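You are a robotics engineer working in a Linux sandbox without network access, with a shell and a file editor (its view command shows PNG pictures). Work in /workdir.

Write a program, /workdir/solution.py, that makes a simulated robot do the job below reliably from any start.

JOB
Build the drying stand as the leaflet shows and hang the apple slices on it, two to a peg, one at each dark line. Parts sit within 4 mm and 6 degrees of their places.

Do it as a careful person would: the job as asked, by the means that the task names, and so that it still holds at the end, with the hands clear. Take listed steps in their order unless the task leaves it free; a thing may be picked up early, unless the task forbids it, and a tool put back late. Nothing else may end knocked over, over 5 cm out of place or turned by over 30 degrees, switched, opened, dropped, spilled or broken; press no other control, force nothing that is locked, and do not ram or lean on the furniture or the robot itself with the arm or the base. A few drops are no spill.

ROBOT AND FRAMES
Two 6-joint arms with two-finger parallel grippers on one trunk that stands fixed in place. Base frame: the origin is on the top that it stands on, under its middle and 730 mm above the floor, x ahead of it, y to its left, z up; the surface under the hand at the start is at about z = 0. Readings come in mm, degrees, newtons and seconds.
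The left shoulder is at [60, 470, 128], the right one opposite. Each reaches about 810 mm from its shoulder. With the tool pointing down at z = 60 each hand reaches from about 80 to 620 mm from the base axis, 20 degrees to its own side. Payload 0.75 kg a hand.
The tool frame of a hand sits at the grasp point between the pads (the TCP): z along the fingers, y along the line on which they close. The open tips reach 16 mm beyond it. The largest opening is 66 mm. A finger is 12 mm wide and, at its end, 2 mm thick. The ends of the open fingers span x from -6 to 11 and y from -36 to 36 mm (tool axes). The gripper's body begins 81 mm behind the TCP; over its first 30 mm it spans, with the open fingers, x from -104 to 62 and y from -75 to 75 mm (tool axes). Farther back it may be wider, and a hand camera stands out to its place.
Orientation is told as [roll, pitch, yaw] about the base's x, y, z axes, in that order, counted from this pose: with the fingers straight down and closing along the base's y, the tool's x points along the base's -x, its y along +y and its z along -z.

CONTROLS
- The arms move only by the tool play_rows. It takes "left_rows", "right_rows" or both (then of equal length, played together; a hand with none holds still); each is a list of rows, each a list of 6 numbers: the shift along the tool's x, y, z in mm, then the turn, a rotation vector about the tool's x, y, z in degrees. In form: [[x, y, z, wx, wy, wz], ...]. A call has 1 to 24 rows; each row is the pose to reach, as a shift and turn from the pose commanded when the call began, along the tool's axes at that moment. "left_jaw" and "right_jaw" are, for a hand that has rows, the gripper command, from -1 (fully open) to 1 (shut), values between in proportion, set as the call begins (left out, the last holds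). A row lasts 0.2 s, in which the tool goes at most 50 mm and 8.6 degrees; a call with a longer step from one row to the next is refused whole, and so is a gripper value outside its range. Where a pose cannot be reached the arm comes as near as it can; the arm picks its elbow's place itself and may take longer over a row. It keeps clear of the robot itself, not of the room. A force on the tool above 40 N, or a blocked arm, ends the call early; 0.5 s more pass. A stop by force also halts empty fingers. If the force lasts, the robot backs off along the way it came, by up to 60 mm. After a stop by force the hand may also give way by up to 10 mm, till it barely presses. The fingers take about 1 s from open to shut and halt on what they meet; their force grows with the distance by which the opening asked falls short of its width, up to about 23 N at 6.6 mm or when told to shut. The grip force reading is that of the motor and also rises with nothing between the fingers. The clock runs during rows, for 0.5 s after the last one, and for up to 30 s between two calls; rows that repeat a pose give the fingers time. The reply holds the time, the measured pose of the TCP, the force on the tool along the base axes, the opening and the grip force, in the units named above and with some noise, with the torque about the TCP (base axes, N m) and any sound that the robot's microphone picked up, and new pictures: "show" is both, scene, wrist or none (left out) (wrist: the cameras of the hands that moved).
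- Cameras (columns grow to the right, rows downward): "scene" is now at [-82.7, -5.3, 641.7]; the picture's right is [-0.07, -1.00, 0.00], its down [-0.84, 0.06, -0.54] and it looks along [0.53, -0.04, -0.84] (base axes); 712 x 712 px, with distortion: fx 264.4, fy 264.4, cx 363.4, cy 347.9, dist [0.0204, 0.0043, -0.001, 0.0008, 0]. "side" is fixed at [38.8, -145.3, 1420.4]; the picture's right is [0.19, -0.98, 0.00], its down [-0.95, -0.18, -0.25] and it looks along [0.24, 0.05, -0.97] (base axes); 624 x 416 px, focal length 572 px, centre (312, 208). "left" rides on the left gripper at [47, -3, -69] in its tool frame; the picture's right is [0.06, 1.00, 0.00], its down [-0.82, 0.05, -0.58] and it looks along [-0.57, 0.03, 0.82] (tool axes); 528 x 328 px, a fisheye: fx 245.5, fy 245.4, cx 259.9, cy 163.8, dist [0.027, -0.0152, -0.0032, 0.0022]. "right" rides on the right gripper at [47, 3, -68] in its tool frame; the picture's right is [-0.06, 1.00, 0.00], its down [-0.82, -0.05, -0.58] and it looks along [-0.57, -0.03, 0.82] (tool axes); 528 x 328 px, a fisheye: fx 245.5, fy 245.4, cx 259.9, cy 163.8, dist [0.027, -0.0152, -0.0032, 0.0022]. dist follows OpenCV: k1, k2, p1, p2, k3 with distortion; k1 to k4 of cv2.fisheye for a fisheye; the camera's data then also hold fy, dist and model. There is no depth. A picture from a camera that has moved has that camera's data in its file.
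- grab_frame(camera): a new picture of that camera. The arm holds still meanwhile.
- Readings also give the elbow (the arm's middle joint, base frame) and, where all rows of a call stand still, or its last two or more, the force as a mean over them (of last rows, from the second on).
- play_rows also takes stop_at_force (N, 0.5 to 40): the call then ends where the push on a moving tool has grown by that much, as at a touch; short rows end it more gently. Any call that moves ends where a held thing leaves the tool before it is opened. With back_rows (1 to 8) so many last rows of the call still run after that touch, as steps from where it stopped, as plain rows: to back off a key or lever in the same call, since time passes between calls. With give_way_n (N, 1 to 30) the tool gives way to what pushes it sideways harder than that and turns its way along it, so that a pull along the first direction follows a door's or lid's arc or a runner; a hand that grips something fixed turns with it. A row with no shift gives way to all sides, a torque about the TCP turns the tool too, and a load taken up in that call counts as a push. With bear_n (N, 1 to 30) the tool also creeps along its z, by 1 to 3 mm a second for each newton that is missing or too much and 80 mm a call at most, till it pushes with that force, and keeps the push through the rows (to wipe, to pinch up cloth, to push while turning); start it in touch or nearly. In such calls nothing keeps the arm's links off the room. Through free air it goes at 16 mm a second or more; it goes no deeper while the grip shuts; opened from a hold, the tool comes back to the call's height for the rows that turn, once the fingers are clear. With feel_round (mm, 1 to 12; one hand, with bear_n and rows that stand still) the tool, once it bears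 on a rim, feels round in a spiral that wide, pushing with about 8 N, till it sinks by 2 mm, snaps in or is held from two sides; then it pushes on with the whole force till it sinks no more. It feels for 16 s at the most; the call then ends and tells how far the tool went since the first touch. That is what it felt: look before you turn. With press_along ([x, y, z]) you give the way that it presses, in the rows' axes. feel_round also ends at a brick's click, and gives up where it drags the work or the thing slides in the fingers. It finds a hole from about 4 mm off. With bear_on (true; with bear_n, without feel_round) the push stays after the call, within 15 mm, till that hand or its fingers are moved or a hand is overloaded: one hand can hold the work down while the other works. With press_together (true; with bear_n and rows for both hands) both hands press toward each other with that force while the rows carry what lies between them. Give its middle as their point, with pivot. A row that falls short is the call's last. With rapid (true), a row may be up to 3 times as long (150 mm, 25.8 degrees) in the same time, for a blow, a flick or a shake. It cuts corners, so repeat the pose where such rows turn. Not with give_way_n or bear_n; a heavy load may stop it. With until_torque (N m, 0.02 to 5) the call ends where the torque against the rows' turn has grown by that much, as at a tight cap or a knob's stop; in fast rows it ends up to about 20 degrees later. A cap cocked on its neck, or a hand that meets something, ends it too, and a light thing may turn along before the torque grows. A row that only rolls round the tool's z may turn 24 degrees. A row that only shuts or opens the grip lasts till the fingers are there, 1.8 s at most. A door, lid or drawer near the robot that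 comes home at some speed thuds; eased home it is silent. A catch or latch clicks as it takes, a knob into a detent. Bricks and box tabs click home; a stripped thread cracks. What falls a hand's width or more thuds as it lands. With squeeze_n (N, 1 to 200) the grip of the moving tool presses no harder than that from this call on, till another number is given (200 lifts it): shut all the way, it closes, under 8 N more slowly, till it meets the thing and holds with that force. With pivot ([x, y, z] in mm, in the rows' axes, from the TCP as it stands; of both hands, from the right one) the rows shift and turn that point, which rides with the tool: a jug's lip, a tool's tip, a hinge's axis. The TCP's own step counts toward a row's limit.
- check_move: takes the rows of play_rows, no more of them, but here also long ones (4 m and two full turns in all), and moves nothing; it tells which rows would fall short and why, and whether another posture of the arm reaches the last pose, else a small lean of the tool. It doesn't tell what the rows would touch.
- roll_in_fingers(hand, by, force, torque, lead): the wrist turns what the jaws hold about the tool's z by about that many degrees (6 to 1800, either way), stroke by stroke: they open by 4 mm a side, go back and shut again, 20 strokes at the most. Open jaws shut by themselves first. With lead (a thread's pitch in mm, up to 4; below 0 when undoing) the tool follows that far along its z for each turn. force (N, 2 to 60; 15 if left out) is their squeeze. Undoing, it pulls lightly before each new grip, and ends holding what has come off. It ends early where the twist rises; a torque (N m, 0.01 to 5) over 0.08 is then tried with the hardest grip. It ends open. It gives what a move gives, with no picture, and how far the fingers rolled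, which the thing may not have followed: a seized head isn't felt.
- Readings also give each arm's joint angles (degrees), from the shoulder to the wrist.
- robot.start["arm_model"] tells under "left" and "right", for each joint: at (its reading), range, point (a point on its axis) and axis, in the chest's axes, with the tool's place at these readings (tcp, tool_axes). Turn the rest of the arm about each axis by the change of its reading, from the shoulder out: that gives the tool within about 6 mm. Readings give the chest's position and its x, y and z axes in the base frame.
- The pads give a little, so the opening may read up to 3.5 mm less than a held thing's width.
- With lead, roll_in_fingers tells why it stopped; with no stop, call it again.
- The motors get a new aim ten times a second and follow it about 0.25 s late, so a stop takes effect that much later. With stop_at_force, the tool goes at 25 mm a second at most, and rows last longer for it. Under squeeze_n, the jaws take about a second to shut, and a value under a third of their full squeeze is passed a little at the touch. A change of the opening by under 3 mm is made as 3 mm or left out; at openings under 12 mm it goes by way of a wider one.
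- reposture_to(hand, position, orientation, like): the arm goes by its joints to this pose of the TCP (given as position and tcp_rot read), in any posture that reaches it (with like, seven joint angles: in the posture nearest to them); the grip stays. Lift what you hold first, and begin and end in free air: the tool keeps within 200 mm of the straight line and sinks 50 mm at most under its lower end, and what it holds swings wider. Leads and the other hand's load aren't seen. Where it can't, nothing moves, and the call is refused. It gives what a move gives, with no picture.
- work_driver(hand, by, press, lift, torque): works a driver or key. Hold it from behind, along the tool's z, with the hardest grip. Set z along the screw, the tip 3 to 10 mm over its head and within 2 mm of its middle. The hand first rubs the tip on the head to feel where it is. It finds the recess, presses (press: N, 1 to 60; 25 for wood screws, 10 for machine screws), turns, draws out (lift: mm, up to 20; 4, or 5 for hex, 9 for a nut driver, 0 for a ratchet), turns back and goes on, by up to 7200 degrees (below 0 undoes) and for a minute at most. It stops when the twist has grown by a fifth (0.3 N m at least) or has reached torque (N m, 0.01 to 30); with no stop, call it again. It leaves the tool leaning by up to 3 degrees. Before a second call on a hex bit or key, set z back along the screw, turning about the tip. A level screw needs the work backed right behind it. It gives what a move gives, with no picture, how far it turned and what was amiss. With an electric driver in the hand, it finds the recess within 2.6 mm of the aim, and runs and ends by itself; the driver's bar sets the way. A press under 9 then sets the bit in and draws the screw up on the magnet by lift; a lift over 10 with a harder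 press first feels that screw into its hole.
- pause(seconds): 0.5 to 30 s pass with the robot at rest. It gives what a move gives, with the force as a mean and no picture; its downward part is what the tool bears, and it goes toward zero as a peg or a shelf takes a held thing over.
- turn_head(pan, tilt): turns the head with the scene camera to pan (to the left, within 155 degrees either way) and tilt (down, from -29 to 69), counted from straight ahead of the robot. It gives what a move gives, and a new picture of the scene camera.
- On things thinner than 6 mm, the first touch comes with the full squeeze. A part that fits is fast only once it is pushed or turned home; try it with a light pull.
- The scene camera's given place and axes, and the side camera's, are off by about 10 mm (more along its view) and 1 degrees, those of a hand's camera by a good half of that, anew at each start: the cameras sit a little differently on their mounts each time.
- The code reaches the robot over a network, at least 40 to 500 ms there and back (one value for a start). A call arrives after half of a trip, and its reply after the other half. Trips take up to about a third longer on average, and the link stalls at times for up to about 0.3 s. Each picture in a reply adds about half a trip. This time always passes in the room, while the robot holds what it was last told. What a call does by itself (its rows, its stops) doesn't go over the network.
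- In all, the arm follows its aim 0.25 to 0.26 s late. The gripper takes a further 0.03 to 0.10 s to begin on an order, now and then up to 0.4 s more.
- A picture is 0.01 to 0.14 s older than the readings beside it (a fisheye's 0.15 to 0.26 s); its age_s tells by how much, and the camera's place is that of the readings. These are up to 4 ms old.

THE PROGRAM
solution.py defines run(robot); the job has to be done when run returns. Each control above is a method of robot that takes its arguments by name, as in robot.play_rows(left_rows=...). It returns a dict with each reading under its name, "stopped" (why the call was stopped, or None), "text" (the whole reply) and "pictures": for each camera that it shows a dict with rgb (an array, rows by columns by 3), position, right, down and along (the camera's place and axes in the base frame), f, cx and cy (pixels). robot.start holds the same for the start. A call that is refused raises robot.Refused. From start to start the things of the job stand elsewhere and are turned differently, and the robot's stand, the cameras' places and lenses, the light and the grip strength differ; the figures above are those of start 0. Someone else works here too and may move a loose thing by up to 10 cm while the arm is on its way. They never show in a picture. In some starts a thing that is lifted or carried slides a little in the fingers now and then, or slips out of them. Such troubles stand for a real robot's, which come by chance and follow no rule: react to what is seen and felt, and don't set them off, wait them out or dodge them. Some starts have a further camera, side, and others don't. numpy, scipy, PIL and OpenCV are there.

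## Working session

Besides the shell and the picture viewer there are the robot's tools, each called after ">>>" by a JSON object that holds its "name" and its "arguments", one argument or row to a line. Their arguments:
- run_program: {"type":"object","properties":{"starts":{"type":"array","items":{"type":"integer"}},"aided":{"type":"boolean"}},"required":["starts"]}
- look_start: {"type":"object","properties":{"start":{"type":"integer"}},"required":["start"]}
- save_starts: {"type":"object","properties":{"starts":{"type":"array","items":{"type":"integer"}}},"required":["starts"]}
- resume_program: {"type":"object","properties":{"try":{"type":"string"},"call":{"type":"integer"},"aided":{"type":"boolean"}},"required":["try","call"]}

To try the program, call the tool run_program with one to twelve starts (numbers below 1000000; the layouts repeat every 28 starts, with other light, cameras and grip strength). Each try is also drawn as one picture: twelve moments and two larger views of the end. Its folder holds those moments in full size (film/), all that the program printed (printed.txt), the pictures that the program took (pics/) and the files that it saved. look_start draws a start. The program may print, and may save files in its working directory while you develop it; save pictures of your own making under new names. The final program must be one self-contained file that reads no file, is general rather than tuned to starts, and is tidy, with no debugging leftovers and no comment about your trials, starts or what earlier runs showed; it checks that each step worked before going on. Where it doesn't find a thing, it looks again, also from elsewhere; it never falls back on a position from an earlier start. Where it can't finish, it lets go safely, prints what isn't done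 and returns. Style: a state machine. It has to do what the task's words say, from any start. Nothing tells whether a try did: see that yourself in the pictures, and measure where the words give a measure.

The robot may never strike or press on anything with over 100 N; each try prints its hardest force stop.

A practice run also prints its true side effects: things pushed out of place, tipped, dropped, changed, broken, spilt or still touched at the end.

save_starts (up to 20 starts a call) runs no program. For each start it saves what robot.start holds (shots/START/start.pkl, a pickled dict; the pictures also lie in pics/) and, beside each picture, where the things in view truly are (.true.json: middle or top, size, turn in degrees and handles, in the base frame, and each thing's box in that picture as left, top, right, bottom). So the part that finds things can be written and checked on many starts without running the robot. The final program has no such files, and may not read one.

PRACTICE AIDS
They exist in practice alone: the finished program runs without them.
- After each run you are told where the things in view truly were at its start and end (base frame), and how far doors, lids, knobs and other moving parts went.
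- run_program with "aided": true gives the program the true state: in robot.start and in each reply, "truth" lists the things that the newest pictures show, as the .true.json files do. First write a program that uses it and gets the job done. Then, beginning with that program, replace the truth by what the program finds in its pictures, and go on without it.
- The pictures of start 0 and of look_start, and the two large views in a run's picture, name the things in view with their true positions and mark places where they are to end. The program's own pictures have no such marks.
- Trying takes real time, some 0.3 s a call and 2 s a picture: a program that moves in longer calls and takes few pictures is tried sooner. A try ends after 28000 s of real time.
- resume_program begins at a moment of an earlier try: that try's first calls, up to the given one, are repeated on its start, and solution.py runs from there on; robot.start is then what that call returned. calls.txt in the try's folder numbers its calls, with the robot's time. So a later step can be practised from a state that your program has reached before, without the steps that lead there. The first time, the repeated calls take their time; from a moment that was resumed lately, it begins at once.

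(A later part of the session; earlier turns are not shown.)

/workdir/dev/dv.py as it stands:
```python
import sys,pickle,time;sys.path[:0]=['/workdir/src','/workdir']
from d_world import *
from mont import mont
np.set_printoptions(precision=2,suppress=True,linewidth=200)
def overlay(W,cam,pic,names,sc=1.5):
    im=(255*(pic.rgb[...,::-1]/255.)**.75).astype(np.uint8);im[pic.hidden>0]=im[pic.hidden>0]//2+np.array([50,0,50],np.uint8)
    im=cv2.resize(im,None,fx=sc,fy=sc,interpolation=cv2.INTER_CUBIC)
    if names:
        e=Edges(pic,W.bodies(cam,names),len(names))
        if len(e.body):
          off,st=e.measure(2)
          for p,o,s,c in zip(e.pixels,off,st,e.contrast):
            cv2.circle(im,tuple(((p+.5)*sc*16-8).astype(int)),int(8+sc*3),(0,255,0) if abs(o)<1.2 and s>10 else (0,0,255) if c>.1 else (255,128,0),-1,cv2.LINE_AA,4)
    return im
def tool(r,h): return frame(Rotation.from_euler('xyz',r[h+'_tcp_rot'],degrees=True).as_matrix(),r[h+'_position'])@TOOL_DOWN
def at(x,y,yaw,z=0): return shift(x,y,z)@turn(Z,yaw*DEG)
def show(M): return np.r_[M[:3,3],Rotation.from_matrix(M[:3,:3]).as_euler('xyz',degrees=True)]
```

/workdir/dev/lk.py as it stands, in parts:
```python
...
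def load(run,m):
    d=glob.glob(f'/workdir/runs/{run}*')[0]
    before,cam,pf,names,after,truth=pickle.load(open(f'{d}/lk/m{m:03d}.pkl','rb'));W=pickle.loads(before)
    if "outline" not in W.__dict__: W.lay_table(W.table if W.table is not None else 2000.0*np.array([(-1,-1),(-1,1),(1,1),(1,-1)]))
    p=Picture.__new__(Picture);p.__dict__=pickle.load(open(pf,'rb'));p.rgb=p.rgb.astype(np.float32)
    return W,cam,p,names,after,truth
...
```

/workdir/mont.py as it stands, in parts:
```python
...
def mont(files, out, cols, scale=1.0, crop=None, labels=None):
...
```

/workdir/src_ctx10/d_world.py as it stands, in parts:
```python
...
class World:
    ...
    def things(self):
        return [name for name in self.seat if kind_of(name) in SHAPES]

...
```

```bash
cd /workdir; grep -B14 -m1 "Trouble in PUSH" runs/032_start94/log.txt | grep -v moved| cut -c1-150; grep -B9 -m1 "Trouble in THREAD" runs/032_start93/log.txt | grep -v moved| cut -c1-150;  grep -B9 -m1 "Trouble in LINE" runs/032_start103/log.txt | grep -v moved| cut -c1-150; grep -B7 -m1 "Trouble in THREAD" runs/032_start99/log.txt | grep -v moved| cut -c1-150
```

```text
   m94 c61 r foot:0.56
   m95 c61 r mast:0.97
     [-2.8  1.4 15.   0.4 -0.2  1.1] [-3.3, -6.8, 4.3]
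   m96 c65 r foot:0.65
   m97 c65 r foot:0.62
   m98 c65 r foot:0.63
   m99 c65 r mast:0.98
     [-2.   1.2 11.   0.5  0.   1.7] [5.2, 8.1, -1.9]
== c65 t178 real172 PUSH mast socket right
push [-2.   1.2 11.   0.5  0.   1.7]
   m100 c67 r foot:0.53
   m101 c67 r foot:0.53
   m102 c67 r foot:0.53
   m103 c67 r mast:0.97
Trouble in PUSH: the foot is not where it should be
push [  0.  -38.    5.9  -0.1  -0.1   0.1]
   m273 c454 r foot:0.90 bar:0.91 s5:0.90 p1:0.89 s4:0.82 p2:1.00 p3:0.98
   m274 c454 r s6:0.82
     [  0.6 -23.2   7.6  -0.6  -0.2   0.4] [-3.4, -1.3, -1.9]
   m275 c456 r foot:0.91 bar:0.91 s5:0.87 p1:0.53 s4:0.86 p2:1.00 p3:0.93
   m276 c456 r foot:0.92 bar:0.90 s5:0.91 p1:0.55 s4:0.87 p2:1.00 p3:0.93
   m277 c456 r foot:0.92 bar:0.91 s5:0.93 p1:0.22 s4:0.92 p2:1.00 p3:0.93
Trouble in THREAD: the peg1 is not where it should be
   m94 c102 r foot:1.00 mast:0.88
   m95 c102 r bar:0.99
== c102 t242 real233 LINE_UP bar fork right
   m96 c104 r foot:1.00 mast:0.54
   m97 c104 r foot:1.00 mast:0.54
   m98 c104 r foot:1.00 mast:0.48
   m99 c104 r bar:0.98
Trouble in LINE_UP: the mast is not where it should be
   m263 c465 r s6:0.63
== c468 t923 real1103 THREAD slice6 outer line of peg 1 right
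push [  0.7 -34.5   5.2  -5.2   0.   19.2]
   m264 c470 r foot:1.00 bar:0.82 p2:0.95 s5:0.85 p3:0.80 s4:0.82
   m265 c470 r s6:0.47
   m266 c470 r s6:0.35
Trouble in THREAD: the slice6 is not where it should be
```

```bash
cd /workdir/dev; python - <<'EOF'
from lk import *
ims=[];lab=[]
for run,m in(('032_start94',100),('032_start93',275),('032_start103',96),('032_start99',265)):
    W,cam,p,names,after,_=load(run,m)
    W.parent,W.seat,W.error=after['p'],after['s'],after['e']
    ims.append(overlay(W,cam,p,[n for n in W.things() if n!='leaflet'],1.35));lab.append(run)
    p.hidden[:]=0;ims.append(overlay(W,cam,p,[],1.35));lab.append('raw')
mont(ims,'/workdir/v/a.png',2,1,labels=lab)
EOF
grep -A12 -m1 "c456 .* RECOVER\|c470 .* RECOVER" ../runs/032_start99/log.txt | grep -v moved | cut -c1-120; grep -B32 -m1 "Trouble in THREAD" ../runs/032_start99/log.txt | grep -v moved| cut -c1-150 | head -22
```

```text
== c470 t927 real1113 RECOVER slice6 outer line of peg 1 right
== c474 t933 real1123 WITHDRAW slice6 outer line of peg 1 right
   m267 c477 r foot:1.00 p2:0.93 s5:0.82 p3:0.76 s4:0.78
   m268 c477 r s6:0.56
   m269 c477 r s6:0.55
     [  6.  -34.5   7.9  -4.    0.1  14.6] [-9.0, -7.7, -2.3]
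== c478 t938 real1132 LINE_UP slice6 outer line of peg 1 right
   m270 c480 r foot:1.00 bar:0.58 p2:0.91 s5:0.97 p3:0.74 s4:0.81
   m271 c480 r foot:1.00 bar:0.53 p2:0.92 s5:0.97 p3:0.75 s4:0.82
   m272 c480 r foot:1.00 bar:0.58 p2:0.92 s5:0.97 p3:0.78 s4:0.83
   m273 c480 r s6:0.68
== c440 t870 real1045 RELEASE slice2 outer line of peg 3 right
   m254 c445 r foot:0.88 mast:0.97 bar:0.88 s1:0.74 p1:0.78 s0:0.85 s2:0.97 p2:0.98 p3:0.98 s4:0.73
seated [-0.2  1.5  0.1 -0.9 -0.  -0.2]
== c445 t878 real1053 CHOOSE slice2 outer line of peg 3 None
== c445 t878 real1053 PICK slice2 outer line of peg 1 None
   m255 c448 r rack:0.62 s3:0.72 s6:0.95 s7:0.94
   m256 c450 r rack:0.85 s3:0.77 s6:0.99 s7:0.96
   m257 c457 r s6:0.98
== c457 t900 real1074 DECIDE slice6 outer line of peg 1 right
== c457 t900 real1074 BRING slice6 outer line of peg 1 right
   m258 c460 r p3:0.90 s4:0.79
   m259 c460 r s6:0.85
== c460 t912 real1089 LINE_UP slice6 outer line of peg 1 right
   m260 c462 r bar:0.83 p2:0.89 s5:1.00 p3:0.83 s4:0.84
   m261 c462 r s6:0.66
   m262 c465 r foot:1.00 p2:0.98 s5:0.97 p3:0.84 s4:0.86
   m263 c465 r s6:0.63
== c468 t923 real1103 THREAD slice6 outer line of peg 1 right
push [  0.7 -34.5   5.2  -5.2   0.   19.2]
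   m264 c470 r foot:1.00 bar:0.82 p2:0.95 s5:0.85 p3:0.80 s4:0.82
   m265 c470 r s6:0.47
   m266 c470 r s6:0.35
```

View /workdir/v/a.png

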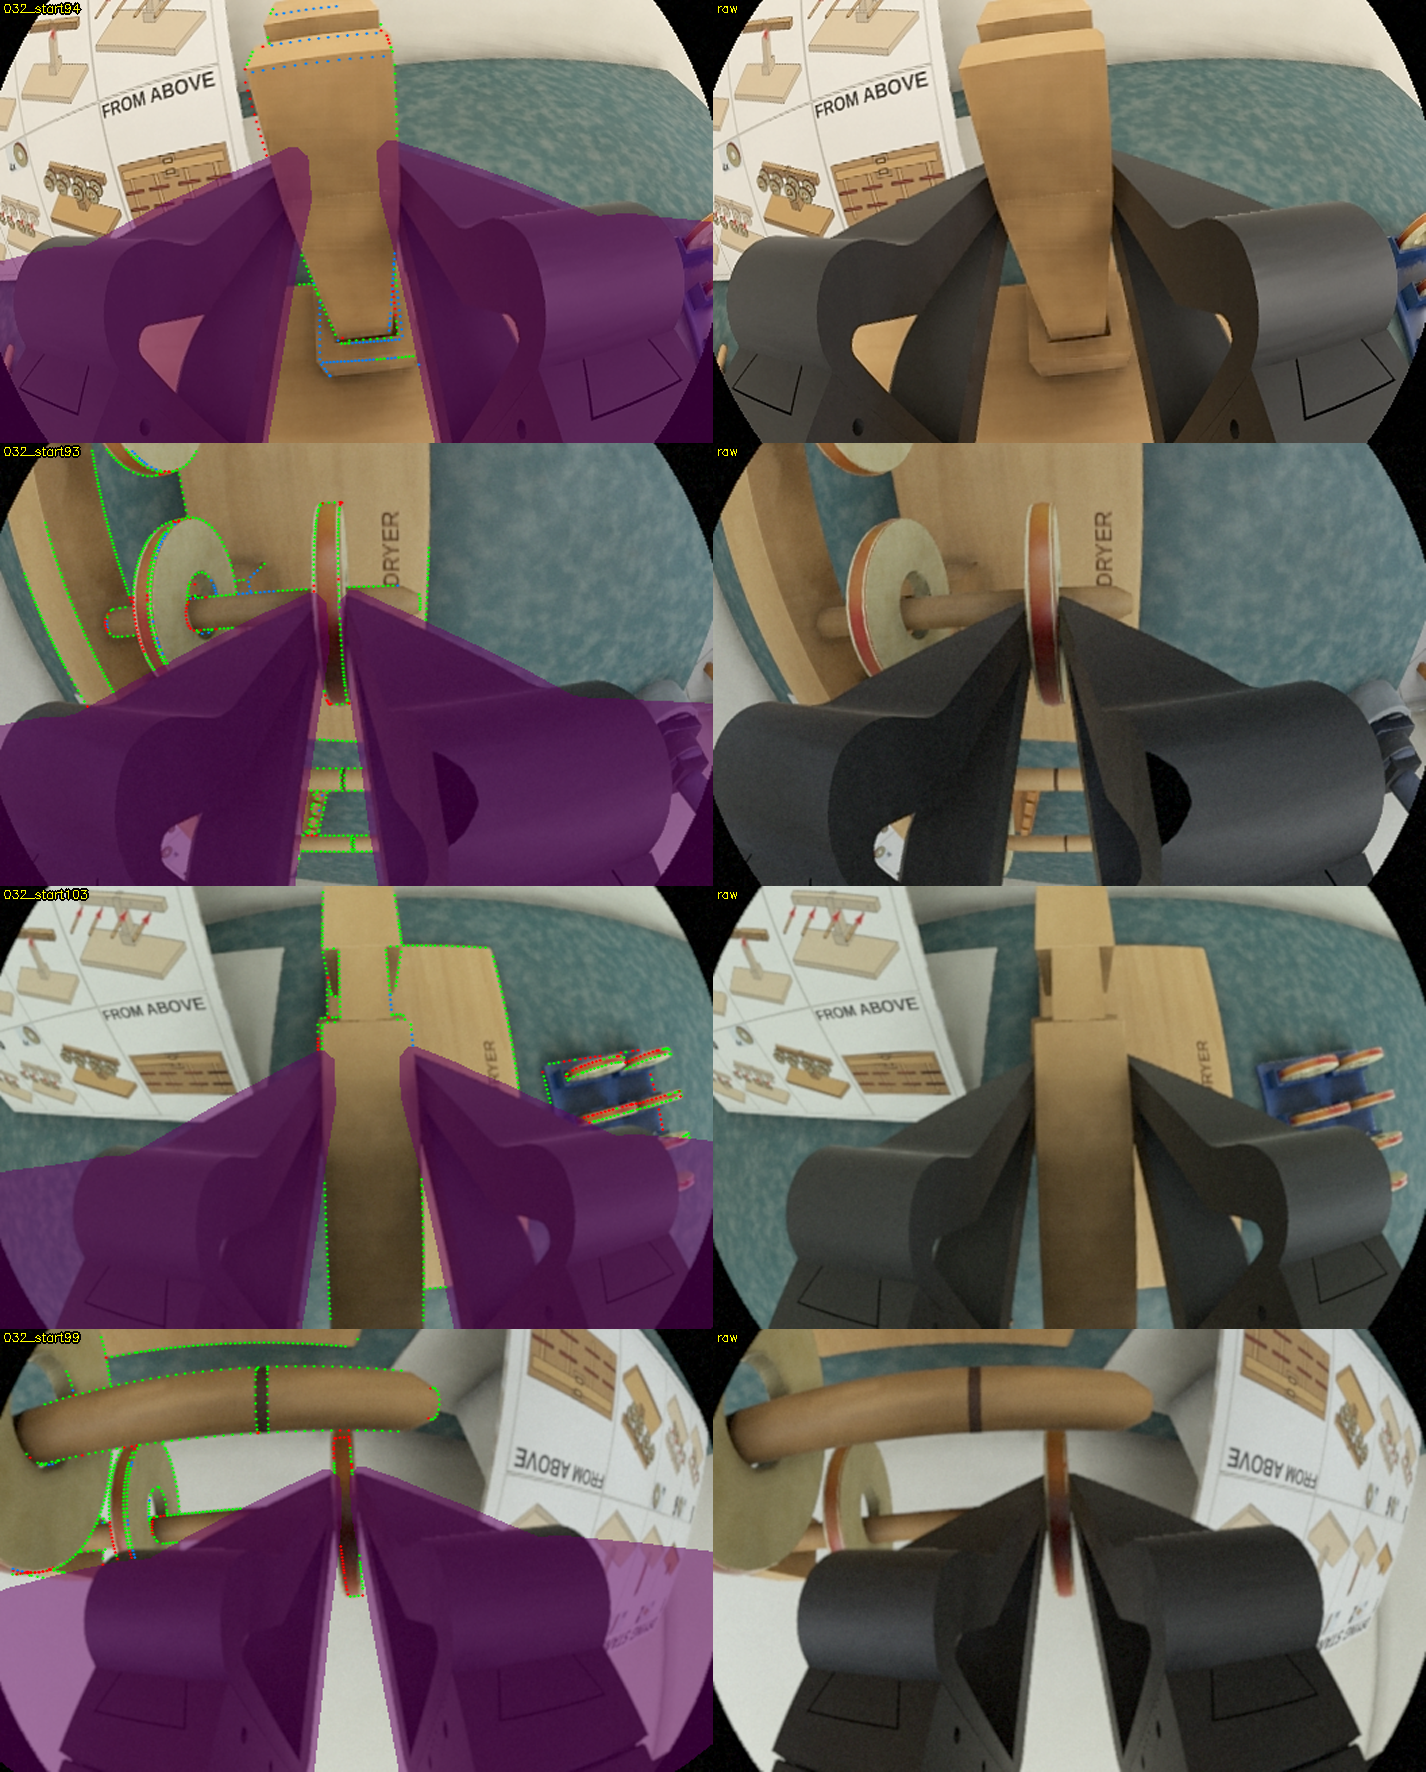

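```bash
cd /workdir; ls; ls src dev | head -150; wc -l src/*.py
```

```text
__pycache__
dev
mont.py
pics
runs
shots
solution.py
src
src_ctx10
src_ctx4
src_ctx5
src_ctx6
src_ctx7
src_ctx8
src_ctx9
start0
v
dev:
__pycache__
base.py
build.py
built_026.py
cache0.pkl
cache1.pkl
cache10.pkl
cache11.pkl
cache12.pkl
cache13.pkl
cache14.pkl
cache15.pkl
cache16.pkl
cache17.pkl
cache18.pkl
cache19.pkl
cache2.pkl
cache20.pkl
cache21.pkl
cache22.pkl
cache23.pkl
cache24.pkl
cache25.pkl
cache26.pkl
cache27.pkl
cache3.pkl
cache4.pkl
cache5.pkl
cache6.pkl
cache7.pkl
cache8.pkl
cache9.pkl
ck.py
d1.txt
d2.txt
dry.py
dry_old.py
dv.py
e1.py
e100.py
e101.py
e102.py
e2.py
e3.py
e4.py
e5.py
e6.py
ed.py
exp2.py
exp3.py
exp_peg.py
hook.py
lay.py
lk.py
res.py
rg.py
slid.py
sm.py
stub.py
sv.py
t1.py
t10.py
t11.py
t12.py
t13.py
t14.py
t15.py
t16.py
t17.py
t18.py
t19.py
t2.py
t20.py
t21.py
t22.py
t22b.py
t3.py
t30.py
t31.py
t4.py
t40.py
t5.py
t50.py
t51.py
t52.py
t53.py
t54.py
t55.py
t56.py
t57.py
t58.py
t59.py
t6.py
t60.py
t61.py
t62.py
t63.py
t64.py
t65.py
t66.py
t67.py
t68.py
t69.py
t7.py
t70.py
t71.py
t72.py
t73.py
t74.py
t75.py
t8.py
t80.py
t81.py
t82.py
t83.py
t84.py
t85.py
t86.py
t87.py
t88.py
t89.py
t9.py
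t90.py
t91.py
t92.py
t93.py
t94.py
t95.py
vis.py

src:
__pycache__
a_geometry.py
b_shapes.py
c_vision.py
d_world.py
e_search.py
f_plan.py
g_arms.py
h_grips.py
i_job.py
   165 src/a_geometry.py
   320 src/b_shapes.py
   222 src/c_vision.py
   216 src/d_world.py
   179 src/e_search.py
   104 src/f_plan.py
   167 src/g_arms.py
   239 src/h_grips.py
   701 src/i_job.py
  2313 total
```

```bash
cd /workdir; cat solution.py; cat dev/build.py; cat dev/hook.py
```

```text
import sys
sys.path.insert(0, '/workdir/dev')
import hook


def run(robot):
    hook.run(robot)
"""python dev/build.py [out]: joins src/a..i into one file"""
import glob,re,sys
text=''
for f in sorted(glob.glob('/workdir/src/[a-z]_*.py')):
    s=re.sub(r'\Afrom \w_\w+ import \*\n\n','\n\n',open(f).read())
    text+=s
open(sys.argv[1] if len(sys.argv)>1 else '/workdir/solution.py','w').write(text)
compile(text,'s','exec');print(len(text.splitlines()),'lines')
"""development wrapper: checkpoints, look dumps, terse log"""
import sys,os,glob,pickle,time,traceback
sys.path[:0]=['/workdir/src','/workdir/dev','/workdir']
import numpy as np, i_job as J
from dv import overlay,show
import cv2
class Rec:
    def __init__(s,r): s.r=r;s.start=r.start;s.Refused=r.Refused;s.n=0;s.log=[];s.clock=r.start['clock'];s.truth=None
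    def __getattr__(s,name):
        f=getattr(s.r,name)
        def g(**k):
            r=f(**k);s.n+=1;s.clock=r.get('clock',s.clock)
            if r.get('truth'): s.truth=r['truth']
            s.log.append((s.n,name,k,{a:b for a,b in r.items() if a not in('pictures','arm_model')}));return r
        return g
F=None
def P(*a): print(*a,file=F);F.flush()
def run(robot,stop=None,dump=True,tweak=None):
    global F
    F=open('log.txt','w');rec=Rec(robot);job=None;os.makedirs('ck',exist_ok=True);os.makedirs('lk',exist_ok=True)
    if robot.start['clock']>0.05:
        for f in sorted(glob.glob('/workdir/runs/*/ck/*.pkl'),key=os.path.getmtime,reverse=True):
            if abs(float(f.split('_')[-1][:-4])-robot.start['clock'])<0.06:
                rec.n,job=pickle.load(open(f,'rb'))
                if np.allclose(job.body.reply['right_position'],robot.start.get('right_position',job.body.reply['right_position']),atol=1): break
                job=None
        if job is None: print('no checkpoint',robot.start['clock']);return
        job.body.robot=rec;P('resumed',f)
    else: job=J.Job(rec)
    m0=J.World.match;cnt=[0]
    def match(W,cam,pic,names,*a,**k):
        before=pickle.dumps(W) if dump else None;t=time.time()
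        sup=m0(W,cam,pic,names,*a,**k);cnt[0]+=1
        P('   m%d c%d %s'%(cnt[0],rec.n,cam[0]),' '.join('%s:%.2f'%(n.replace('slice','s').replace('peg','p'),v) for n,v in sup.items()))
        if dump and (not a or dump>1):
            if not hasattr(pic,'file'):
                pic.file=os.path.abspath('lk/p%03d.pkl'%cnt[0]);d=dict(pic.__dict__,blurred={},rgb=pic.rgb.astype(np.uint8));pickle.dump(d,open(pic.file,'wb'))
            pickle.dump((before,cam,pic.file,names,{k:v for k,v in zip('p s e'.split(),W.state()[:3])},rec.truth),open('lk/m%03d.pkl'%cnt[0],'wb'))
        return sup
    J.World.match=match;J.print=P
    l0=J.Drive.learn
    def learn(d,b,a,mv):
        e=J.untwist(J.inverse(J.forward(d.hand,d.aim))@J.forward(d.hand,a))
        P('      c%d %s moved %.1f miss %.2f mm %.2f deg'%(rec.n,d.hand[0],J.gap(J.forward(d.hand,b),J.forward(d.hand,a))[0],np.linalg.norm(e[:3]),np.linalg.norm(e[3:])/J.DEG),((a-d.aim)/J.DEG).round(2),d.way.astype(int));l0(d,b,a,mv)
    J.Drive.learn=learn
    def offset(j): return J.untwist(J.inverse(j.world.pose(j.base)@j.place.seat)@j.world.pose(j.part)@J.inverse(j.plan.copy)@J.shift(*J.TIPS[j.place.kind]))/np.repeat([1,J.DEG],3)-np.r_[J.TIPS[j.place.kind],0,0,0]
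    g0=J.Job.gauge
    def gauge(j):
        r=g0(j);P('    ',offset(j).round(1),j.body.reply[j.hand+'_wrist_force']);return r
    J.Job.gauge=gauge
    l1=J.Job.locate
    def locate(j,h):
        r=l1(j,h);P('seated' if r>=J.IN_PLACE else 'unseen',(J.untwist(J.inverse(j.place.seat)@j.world.seat[j.part])/np.repeat([1,J.DEG],3)).round(1));return r
    J.Job.locate=locate
    if tweak: tweak(job)
    t0=time.time()
    try:
        while job.state!=J.State.DONE:
            job.body.robot=None;job.picture=None;job.body.reply={k:v for k,v in job.body.reply.items() if k!='pictures' or job.state==J.State.PREPARE}
            pickle.dump((rec.n,job),open('ck/%04d_%s_%.1f.pkl'%(rec.n,job.state.name,rec.clock),'wb'));job.body.robot=rec
            P('== c%d t%.0f real%.0f %s %s %s %s'%(rec.n,rec.clock,time.time()-t0,job.state.name,job.part,job.goal,job.hand))
            if stop and stop(job): break
            if job.state in(J.State.PUSH,J.State.THREAD): P('push',offset(job).round(1))
            job.step()
    except Exception: P(traceback.format_exc());print(traceback.format_exc()[-400:])
    pickle.dump(rec.log,open('calls.pkl','wb'))
    P('undone',job.undone());print('undone',job.undone(),'end',job.state.name,len(job.filled)-1,'calls',rec.n,'real %.0f'%(time.time()-t0))
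```

```bash
cd /workdir/src; cat i_job.py | head -380
```

```text
from h_grips import *

# ---------------------------------------------------------------- the job

PARKED = {hand: shift(290, SHOULDER[hand][Y], 320) @ TOOL_DOWN for hand in HANDS}
GAZES = [dict(pan=pan, tilt=tilt) for pan, tilt in ((0, 63), (-18, 57), (18, 57), (0, 50))]
SQUEEZE = {"mast": 200, "bar": 200, "peg": 200, "slice": 5}
FOUND_YAWS = {"foot": (0, 180), "rack": (0, 90), "rest": (0, 180), "bar": (0,), "mast": range(0, 180, 30)}
STORED = {"rest": {f"peg{i}": shift(x, 55.4, 27.4) for i, x in enumerate(REST_SLOTS)},
          "rack": {f"slice{i}": shift(x, y, 37.9) for i, (x, y) in enumerate(RACK_SLOTS)}}
STORED_PLAY = {"rest": spread((1.5, 3, 0.3), (0.2, 0.01, 1.2)), "rack": spread((1, 1, 0.3), (2, 0.01, 1))}
SEATED_PLAY = {"mast": spread((0.3, 0.3, 1), (0.7, 0.7, 0.8)), "bar": spread((0.4, 0.3, 0.5), (0.8, 1, 1)),
               "peg": spread((0.2, 1, 0.2), (1.3, 0.01, 1.3)), "slice": spread((0.7, 2, 0.4), (2, 0.01, 2))}
TIPS = {"mast": (0, 0, 0), "bar": (0, 0, -15), "peg": (0, TENON, 0), "slice": (0, 0, 0)}
GRIP_PLAY = spread((1.5, 0.4, 1.5), (1.5, 3, 1.5))
SURE, CERTAIN = 0.75, 0.85
# The support that the two ends of its peel give to a held slice, whose other edges are faint in the shade.
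PEEL_CREDIT = 0.33
HOME = 1.2
STROKES = {"mast": 13, "bar": 13, "peg": 8, "slice": 11}
# A part that is in by CAUGHT may be stuck. One that is well in will stay or sink home, and is never pulled at.
CAUGHT, WELL_IN = 3, {"mast": 13, "bar": 13, "peg": 9, "slice": np.inf}
# How far toward the hand's camera a part is aimed at each try, as that camera judges range least well.
AIM_OFFSETS = (0.5, 1.6, -0.4, 2.8, -1.6, 0.8, 4, -2.8)
PLACED = (4, 6)
WELL_PLACED = collections.defaultdict(lambda: (3, 5), peg=(2.2, 5))

State = enum.Enum("State", "PREPARE SURVEY TOUR CHOOSE PICK DECIDE HAND_OVER BRING LINE_UP THREAD PUSH WITHDRAW "
                           "RELEASE CHECK ADJUST SEEK PUT_DOWN INSPECT RECOVER GIVE_UP FINISH DONE")
MOST_VISITS = collections.defaultdict(lambda: 60, {State.RECOVER: 10, State.WITHDRAW: 16, State.HAND_OVER: 8,
                                                   State.GIVE_UP: 3, State.FINISH: 2})
WAYS_OUT = {State.GIVE_UP: State.FINISH, State.FINISH: State.DONE}
MOST_ADJUSTMENTS = 3


def lying_doubt(seat, shifts, degrees):
    """The covariance, in its own frame, of a thing that lies flat and may be shifted and turned so much."""
    into = adjoint(frame(seat[:3, :3].T))
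    return into @ spread((shifts, shifts, 0.1), (0.05, 0.05, degrees)) @ into.T


def around(point, doubt):
    """A covariance that is told about a thing's point, in the thing's own frame."""
    return adjoint(shift(*point)) @ doubt @ adjoint(shift(*point)).T


def remoteness(pose):
    return np.linalg.norm(pose[:3, 3] - SHOULDER["right"])


class Job:
    """The state machine; each state is the method of its name and returns the next state."""

    def __init__(self, robot):
        self.world = World()
        self.body = Body(robot, self.world)
        self.state, self.failed, self.visits = State.PREPARE, None, collections.Counter()
        self.order, self.filled = list(PLACES), {"ground": "foot"}
        self.misses = collections.defaultdict(collections.Counter)
        self.unchecked, self.lost, self.inspected = [], [], False
        self.goal = self.part = self.origin = self.plan = self.picture = None
        self.hand, self.grip, self.offset = None, None, np.zeros(3)
        self.engaged, self.seen_in, self.stalls = False, 0, 0

    def step(self):
        """Runs the current state. Trouble leads to recovery, and too many tries at one place to giving up."""
        self.visits[self.goal, self.state] += 1
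        if self.visits[self.goal, self.state] > MOST_VISITS[self.state]:
            self.state = WAYS_OUT.get(self.state, State.GIVE_UP)
            return
        try:
            self.state = getattr(self, self.state.name.lower())()
        except (Trouble, self.body.robot.Refused, ValueError, cv2.error) as trouble:
            print(f"Trouble in {self.state.name}: {trouble}")
            self.failed = self.state
            self.state = self.state if self.state in WAYS_OUT else State.RECOVER

    def undone(self):
        return [goal for goal in self.order
                if goal not in self.filled or goal in self.unchecked or self.misplaced(goal, PLACED)]

    # ------------------------------------------------------------ seeing

    @property
    def place(self):
        return PLACES[self.goal]

    @property
    def base(self):
        return self.filled[self.place.on]

    def root(self, name):
        return name if self.world.parent[name] in (None, *HANDS) else self.root(self.world.parent[name])

    def unsettle(self, name, share=1):
        """Allows for a thing's having moved: within its play, or a little in the fingers or on the table."""
        world = self.world
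        if world.parent[name] in HANDS:
            into = adjoint(inverse(world.seat[name]))
            doubt = into @ GRIP_PLAY @ into.T
        elif world.parent[name] is None:
            doubt = lying_doubt(world.seat[name], 2, 0.7 + 100 / SHAPES[kind_of(name)].size)
        else:
            doubt = SEATED_PLAY[kind_of(name)]
        world.loosen(name, doubt * share ** 2)

    def shake(self, name, share=1):
        for member in self.world.family(self.root(name)):
            self.unsettle(member, share)

    def look(self, hand, *names):
        """The supports for these things, and for all that is joined to them, in a new picture of the hand's camera."""
        self.picture = self.body.picture(hand + " camera")
        return {member: share for name in names for member, share in self.fit(hand + " camera", name).items()}

    def fit(self, camera, name):
        """Matches a thing where it should be and then, till it shows well, allows for more and more play."""
        world, slide = self.world, None
        edge_on = kind_of(name) == "slice" and world.parent[name] in HANDS
        if edge_on:
            slide = slice_slide(self.picture, inverse(world.pose(camera)) @ world.pose(name))
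        if slide is not None:
            world.seat[name] = world.seat[name] @ shift(*slide)
            self.unsettle(name, slide.any())
        start, best = world.state(), (-1, None, {})
        for share in (0, 1) if edge_on else (0, 1, 3):
            world.restore(start)
            self.shake(name, share)
            found = world.match(camera, self.picture, world.family(self.root(name)))
            if slide is not None:
                found[name] = found.get(name, 0) + PEEL_CREDIT
            merit = self.evidence(name, found, name != self.part) - 0.06 * share
            best = max(best, (merit, world.state(), found), key=lambda entry: entry[0])
            if best[0] >= SURE:
                break
        world.restore(best[1])
        return best[2]

    def expect(self, hand, *names):
        """Raises trouble unless each thing shows where it should; for one out of view, what it stands on must."""
        support = self.look(hand, *names)
        for name in names:
            if self.evidence(name, support, name != self.part) < IN_PLACE:
                raise Trouble(f"the {name} is not where it should be")

    def evidence(self, name, support, indirect=True):
        """The support for a thing; if it is out of view and that will do, for the nearest thing that bears it."""
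        if name in support or not indirect:
            return support.get(name, 0)
        return self.evidence(self.world.parent[name], support) if self.world.parent[name] else SURE

    def find_socket(self, camera, picture):
        """Matches the bare foot, turned round if that fits clearly better: only its socket tells the two ways apart."""
        world = self.world
        support = world.match(camera, picture, ["foot"]).get("foot", 0)
        for _ in range(2):
            kept, needed = world.state(), max(support + 0.08, SURE)
            world.turn_round("foot")
            support = world.match(camera, picture, ["foot"]).get("foot", 0)
            if support < needed:
                world.restore(kept)
                break

    def views(self, point, distance, sides):
        """Brings a free hand's camera to look at a point from each side in turn, and yields that hand."""
        for side in sides:
            for hand in sorted({*HANDS} - {self.hand}, key=lambda hand: np.linalg.norm(point - SHOULDER[hand])):
                if self.world.opening[hand] < OPEN - 6:
                    self.body.grip(hand, OPEN)
                tool = plan_view(self.world, hand, point, distance, side)
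                if tool is not None:
                    self.park(OTHER[hand])
                    self.body.travel(hand, tool)
                    yield hand
                    break

    def misplaced(self, goal, limits=None):
        limits = limits or WELL_PLACED[PLACES[goal].kind]
        distance, angle = gap(PLACES[goal].seat, self.world.seat[self.filled[goal]])
        return distance > limits[0] or angle > limits[1]

    def locate(self, hand):
        """The support for the part on its base: at its seat or, if that fits clearly better, along the way in."""
        world, place = self.world, self.place
        support = self.look(hand, self.part).get(self.part, 0)
        if support < CERTAIN and not world.children(self.part):
            start = world.state()
            outs = (4, 8, 12, 17) if place.kind != "slice" else (-8, -4, 4, 8) if support >= IN_PLACE else range(-34, 35, 5)
            seats = [shift(*place.out * out) @ place.seat for out in outs]
            other = world.choose(hand + " camera", self.picture, self.part, self.base, seats, SEATED_PLAY[place.kind])
            if other.get(self.part, 0) > min(CERTAIN, max(support + 0.25, IN_PLACE)) and other[self.part] > support + 0.1:
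                return other[self.part]
            world.restore(start)
        return support

    def lose(self, name):
        """Notes that a part, and all that it bore, has to be sought."""
        world = self.world
        for member in world.family(name):
            if world.parent[member] not in STORED:
                world.put(member, None, world.pose(member), spread(1, 1))
            self.filled = {goal: part for goal, part in self.filled.items() if part != member}
            self.lost += [member] * (member not in self.lost)
        self.unchecked = [goal for goal in self.unchecked if goal in self.filled]

    # ------------------------------------------------------------ moving

    def park(self, hand):
        if gap(self.world.pose(hand), PARKED[hand])[0] > 40:
            self.body.travel(hand, PARKED[hand])

    def take(self):
        """Comes up to the part as planned, looking on the way, and shuts the fingers on it. Tells what it sat on, and how."""
        world, body, name, hand, grip = self.world, self.body, self.part, self.plan.hand, self.plan.grip
        hold = self.plan.copy @ grip.pose
        body.grip(hand, grip.opening)
        body.travel(hand, world.pose(name) @ hold @ shift(z=-60))
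        self.expect(hand, name)
        body.slide(hand, world.pose(name) @ hold @ shift(z=-25))
        self.expect(hand, name)
        body.slide(hand, world.pose(name) @ hold @ shift(z=-8))
        body.settle(hand, world.pose(name) @ hold, within=(1.5, 1, 1.5))
        body.relax(hand)
        if not self.holds(hand, grip):
            raise Trouble(f"the fingers missed the {name}")
        self.shake(name, 0.5)
        origin = world.parent[name], world.seat[name]
        world.put(name, hand, inverse(grip.pose), np.zeros((6, 6)))
        self.unsettle(name)
        self.hand, self.grip, self.offset, self.inspected = hand, grip, np.zeros(3), False
        return origin

    def holds(self, hand, grip):
        """Shuts the fingers and tells whether they stop at the part's width."""
        for _ in range(2):
            self.body.grip(hand, 0, SQUEEZE[kind_of(self.part)])
        return -4 < self.world.opening[hand] - grip.width < 3

    def let_go(self, parent, seat, doubt):
        """Opens the fingers, takes it that the part now sits so, and backs off."""
        hand = self.hand
        self.body.relax(hand)
        self.body.grip(hand, self.grip.opening)
        self.world.put(self.part, parent, seat, doubt)
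        self.hand, self.engaged = None, False
        self.body.slide(hand, self.world.pose(hand) @ shift(z=-60))

    def way_on(self):
        """The best plan for the held part, as it now sits in the fingers."""
        world = self.world
        self.grip = self.grip._replace(pose=inverse(world.seat[self.part]))
        return plan_putting(world, self.hand, self.part, self.grip, self.place, world.pose(self.base), self.misses[self.goal])

    def aim(self, out):
        """The tool pose that holds the part so far out from its seat."""
        return (self.world.pose(self.base) @ shift(*self.offset) @ way_in(self.place, self.plan.copy, self.plan.slant, out)
                @ inverse(self.world.seat[self.part]))

    def from_seat(self, name):
        """Where something is from the place's seat: how far out along the way in, and its offset across that."""
        offset = (inverse(self.world.pose(self.base)) @ self.world.pose(name) - self.place.seat)[:3, 3]
        return offset @ self.place.out, offset - self.place.out * (offset @ self.place.out)

    def tip(self):
        """The end of the held part that meets the place first, in the tool's frame and with the place's axes."""
        return self.world.seat[self.part] @ inverse(self.plan.copy) @ shift(*TIPS[self.place.kind])

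    def creep(self, out):
        """Brings the part on to so far out, and tells by how much its tip is then off the way in."""
        along, tool, tip = abs(self.place.out), self.aim(out), self.tip()
        self.body.creep(self.hand, tool, tip, np.r_[0.15 + 0.85 * along, (0.7 + along) * DEG])
        return np.linalg.norm((inverse(tool @ tip) @ self.world.pose(self.hand) @ tip)[:3, 3] * (1 - along))

    def note_miss(self):
        self.misses[self.goal].update([self.hand, (self.hand, self.grip.sort)])

    def engage(self, out):
        """Notes that the part meets its place, so far out, and returns the state that brings it home."""
        self.engaged, self.seen_in, self.stalls, self.failed = True, self.place.depth - out, 0, None
        return State.THREAD if self.place.kind == "slice" else State.PUSH

    def gauge(self):
        """Looks how far out the part still is after it has touched its place; once in, it keeps to the line it found."""
        self.shake(self.base)
        self.unsettle(self.part, 0.3)
        self.expect(self.hand, self.base, self.part)
        out, across = self.from_seat(self.part)
        self.seen_in = self.place.depth - out
        if self.place.kind == "peg" and self.seen_in > 4:
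            self.offset = np.clip(across, -2.5, 2.5)
        return out

    def wiggle(self, tool):
        """Circles the pushed part about the way in, and twists a peg as far as the arm may, to free it from the rim."""
        world, seat = self.world, self.world.seat[self.part] @ inverse(self.plan.copy)
        across, postures = np.cross(self.place.out, (1, 0, 0)), []
        for phase in np.linspace(0, 4 * np.pi, 25):
            size = min(phase, 4 * np.pi - phase, 2) / 2
            sway = shift(*1.5 * size * (np.cos(phase) * across + (np.sin(phase), 0, 0)))
            for degrees in (10, 6, 3, 0) if self.place.kind == "peg" else (0,):
                joints = world.joints_for(self.hand, tool @ seat @ sway @ turn(Y, degrees * DEG * np.sin(phase / 2))
                                          @ inverse(seat))
                if leeway(joints) > 3:
                    break
            postures.append(joints)
        self.body.follow(self.hand, postures, 12 if self.place.kind == "peg" else 2, False)

    # ------------------------------------------------------------ states: getting to know the table

    def prepare(self):
        """Learns where each hand's camera sits from the fingers in its picture, and clears the head's view."""
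        world, body, start = self.world, self.body, self.body.robot.start
        world.put("scene", "head", np.eye(4), HEAD_MOUNT)
        for hand in HANDS:
            picture = Picture(start["pictures"][hand])
            world.put(hand + " camera", hand, inverse(read_tool(start, hand)) @ picture.pose, CAMERA_MOUNT)
            world.match(hand + " camera", picture, [hand])
        for hand in HANDS:
            body.anchor(hand, solve(hand, shift(*world.pose(hand)[:2, 3], PARKED[hand][Z, 3]) @ TOOL_DOWN))
            body.slide(hand, PARKED[hand], 40)
        body.robot.turn_head(**GAZES[0])
        return State.SURVEY

    def survey(self):
        """Finds, from the head, all that is not known yet or has been moved."""
        world, picture = self.world, self.body.picture("scene")
        astray = [name for name in FOUND_YAWS if name not in world.seat or world.parent[name] is None
                  and world.match("scene", picture, world.family(name)).get(name, 1) < IN_PLACE]
        for name in {"mast", "bar"} & {*astray} & {*world.seat}:
            astray.remove(name)
            self.lose(name)
        search = Search(picture, world.pose("scene"))
        outline = search.table_outline()
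        search.keep_to(outline)
        if "leaflet" not in world.seat:
            leaflet = search.leaflet()
            if leaflet is None:
                raise Trouble("the leaflet is nowhere to be seen")
            world.lay_table(outline)
            world.put("leaflet", None, leaflet, spread(1, 1))
        search.blank(world, [name for name in world.things() if self.root(name) not in astray + self.lost])
        for name in astray:
            old = world.seat.get(name)
            found = find([search], name, LYING[name][:1])
            if not found:
                raise Trouble(f"the {name} is nowhere to be seen")
            seats = [found[0] @ turn(Z, yaw * DEG) for yaw in FOUND_YAWS[name]]
            if old is not None:
                seats = [min(seats + [seat @ HALF_TURNS[1] for seat in seats], key=lambda seat: gap(old, seat)[1])]
            for child, seat in STORED.get(name, {}).items() if old is None else ():
                world.put(child, name, seat, STORED_PLAY[name])
            world.choose("scene", picture, name, None, seats, lying_doubt(found[0], 20, 12 if name == "mast" else 3))
            search.eye = world.pose("scene")
            search.blank(world, world.family(name))
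        if not world.children("foot"):
            self.find_socket("scene", picture)
        return State.CHOOSE if self.goal else State.TOUR

    def tour(self):
        """Looks at the things from close by, which also teaches the arms' errors."""
        world, body = self.world, self.body
        for hand, sights in (("left", ("rest", "foot", "rest")), ("right", ("rack", "foot", "bar", "foot"))):
            for number, name in enumerate(sights):
                point = world.pose(name)[:3, 3] + 20 * UP
                side = unit(SHOULDER[hand] - point) * (0.6, 0.6, 0) + UP + turn(Z, 2.0 * number)[:3, 0] * 0.5
                tool = plan_view(world, hand, point, 230 if number else 320, side)
                if tool is None:
                    continue
                body.travel(hand, tool)
                camera, seat = hand + " camera", world.seat[name]
                picture = body.picture(camera)
                if name == "foot":
                    self.find_socket(camera, picture)
                elif number:
                    world.match(camera, picture, world.family(name))
                else:
                    seats = [seat @ turn(Z, yaw * DEG) for yaw in FOUND_YAWS[name]]
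                    world.choose(camera, picture, name, None, seats, lying_doubt(seat, 8, 2))
                for other in FOUND_YAWS:
                    if other != name:
```

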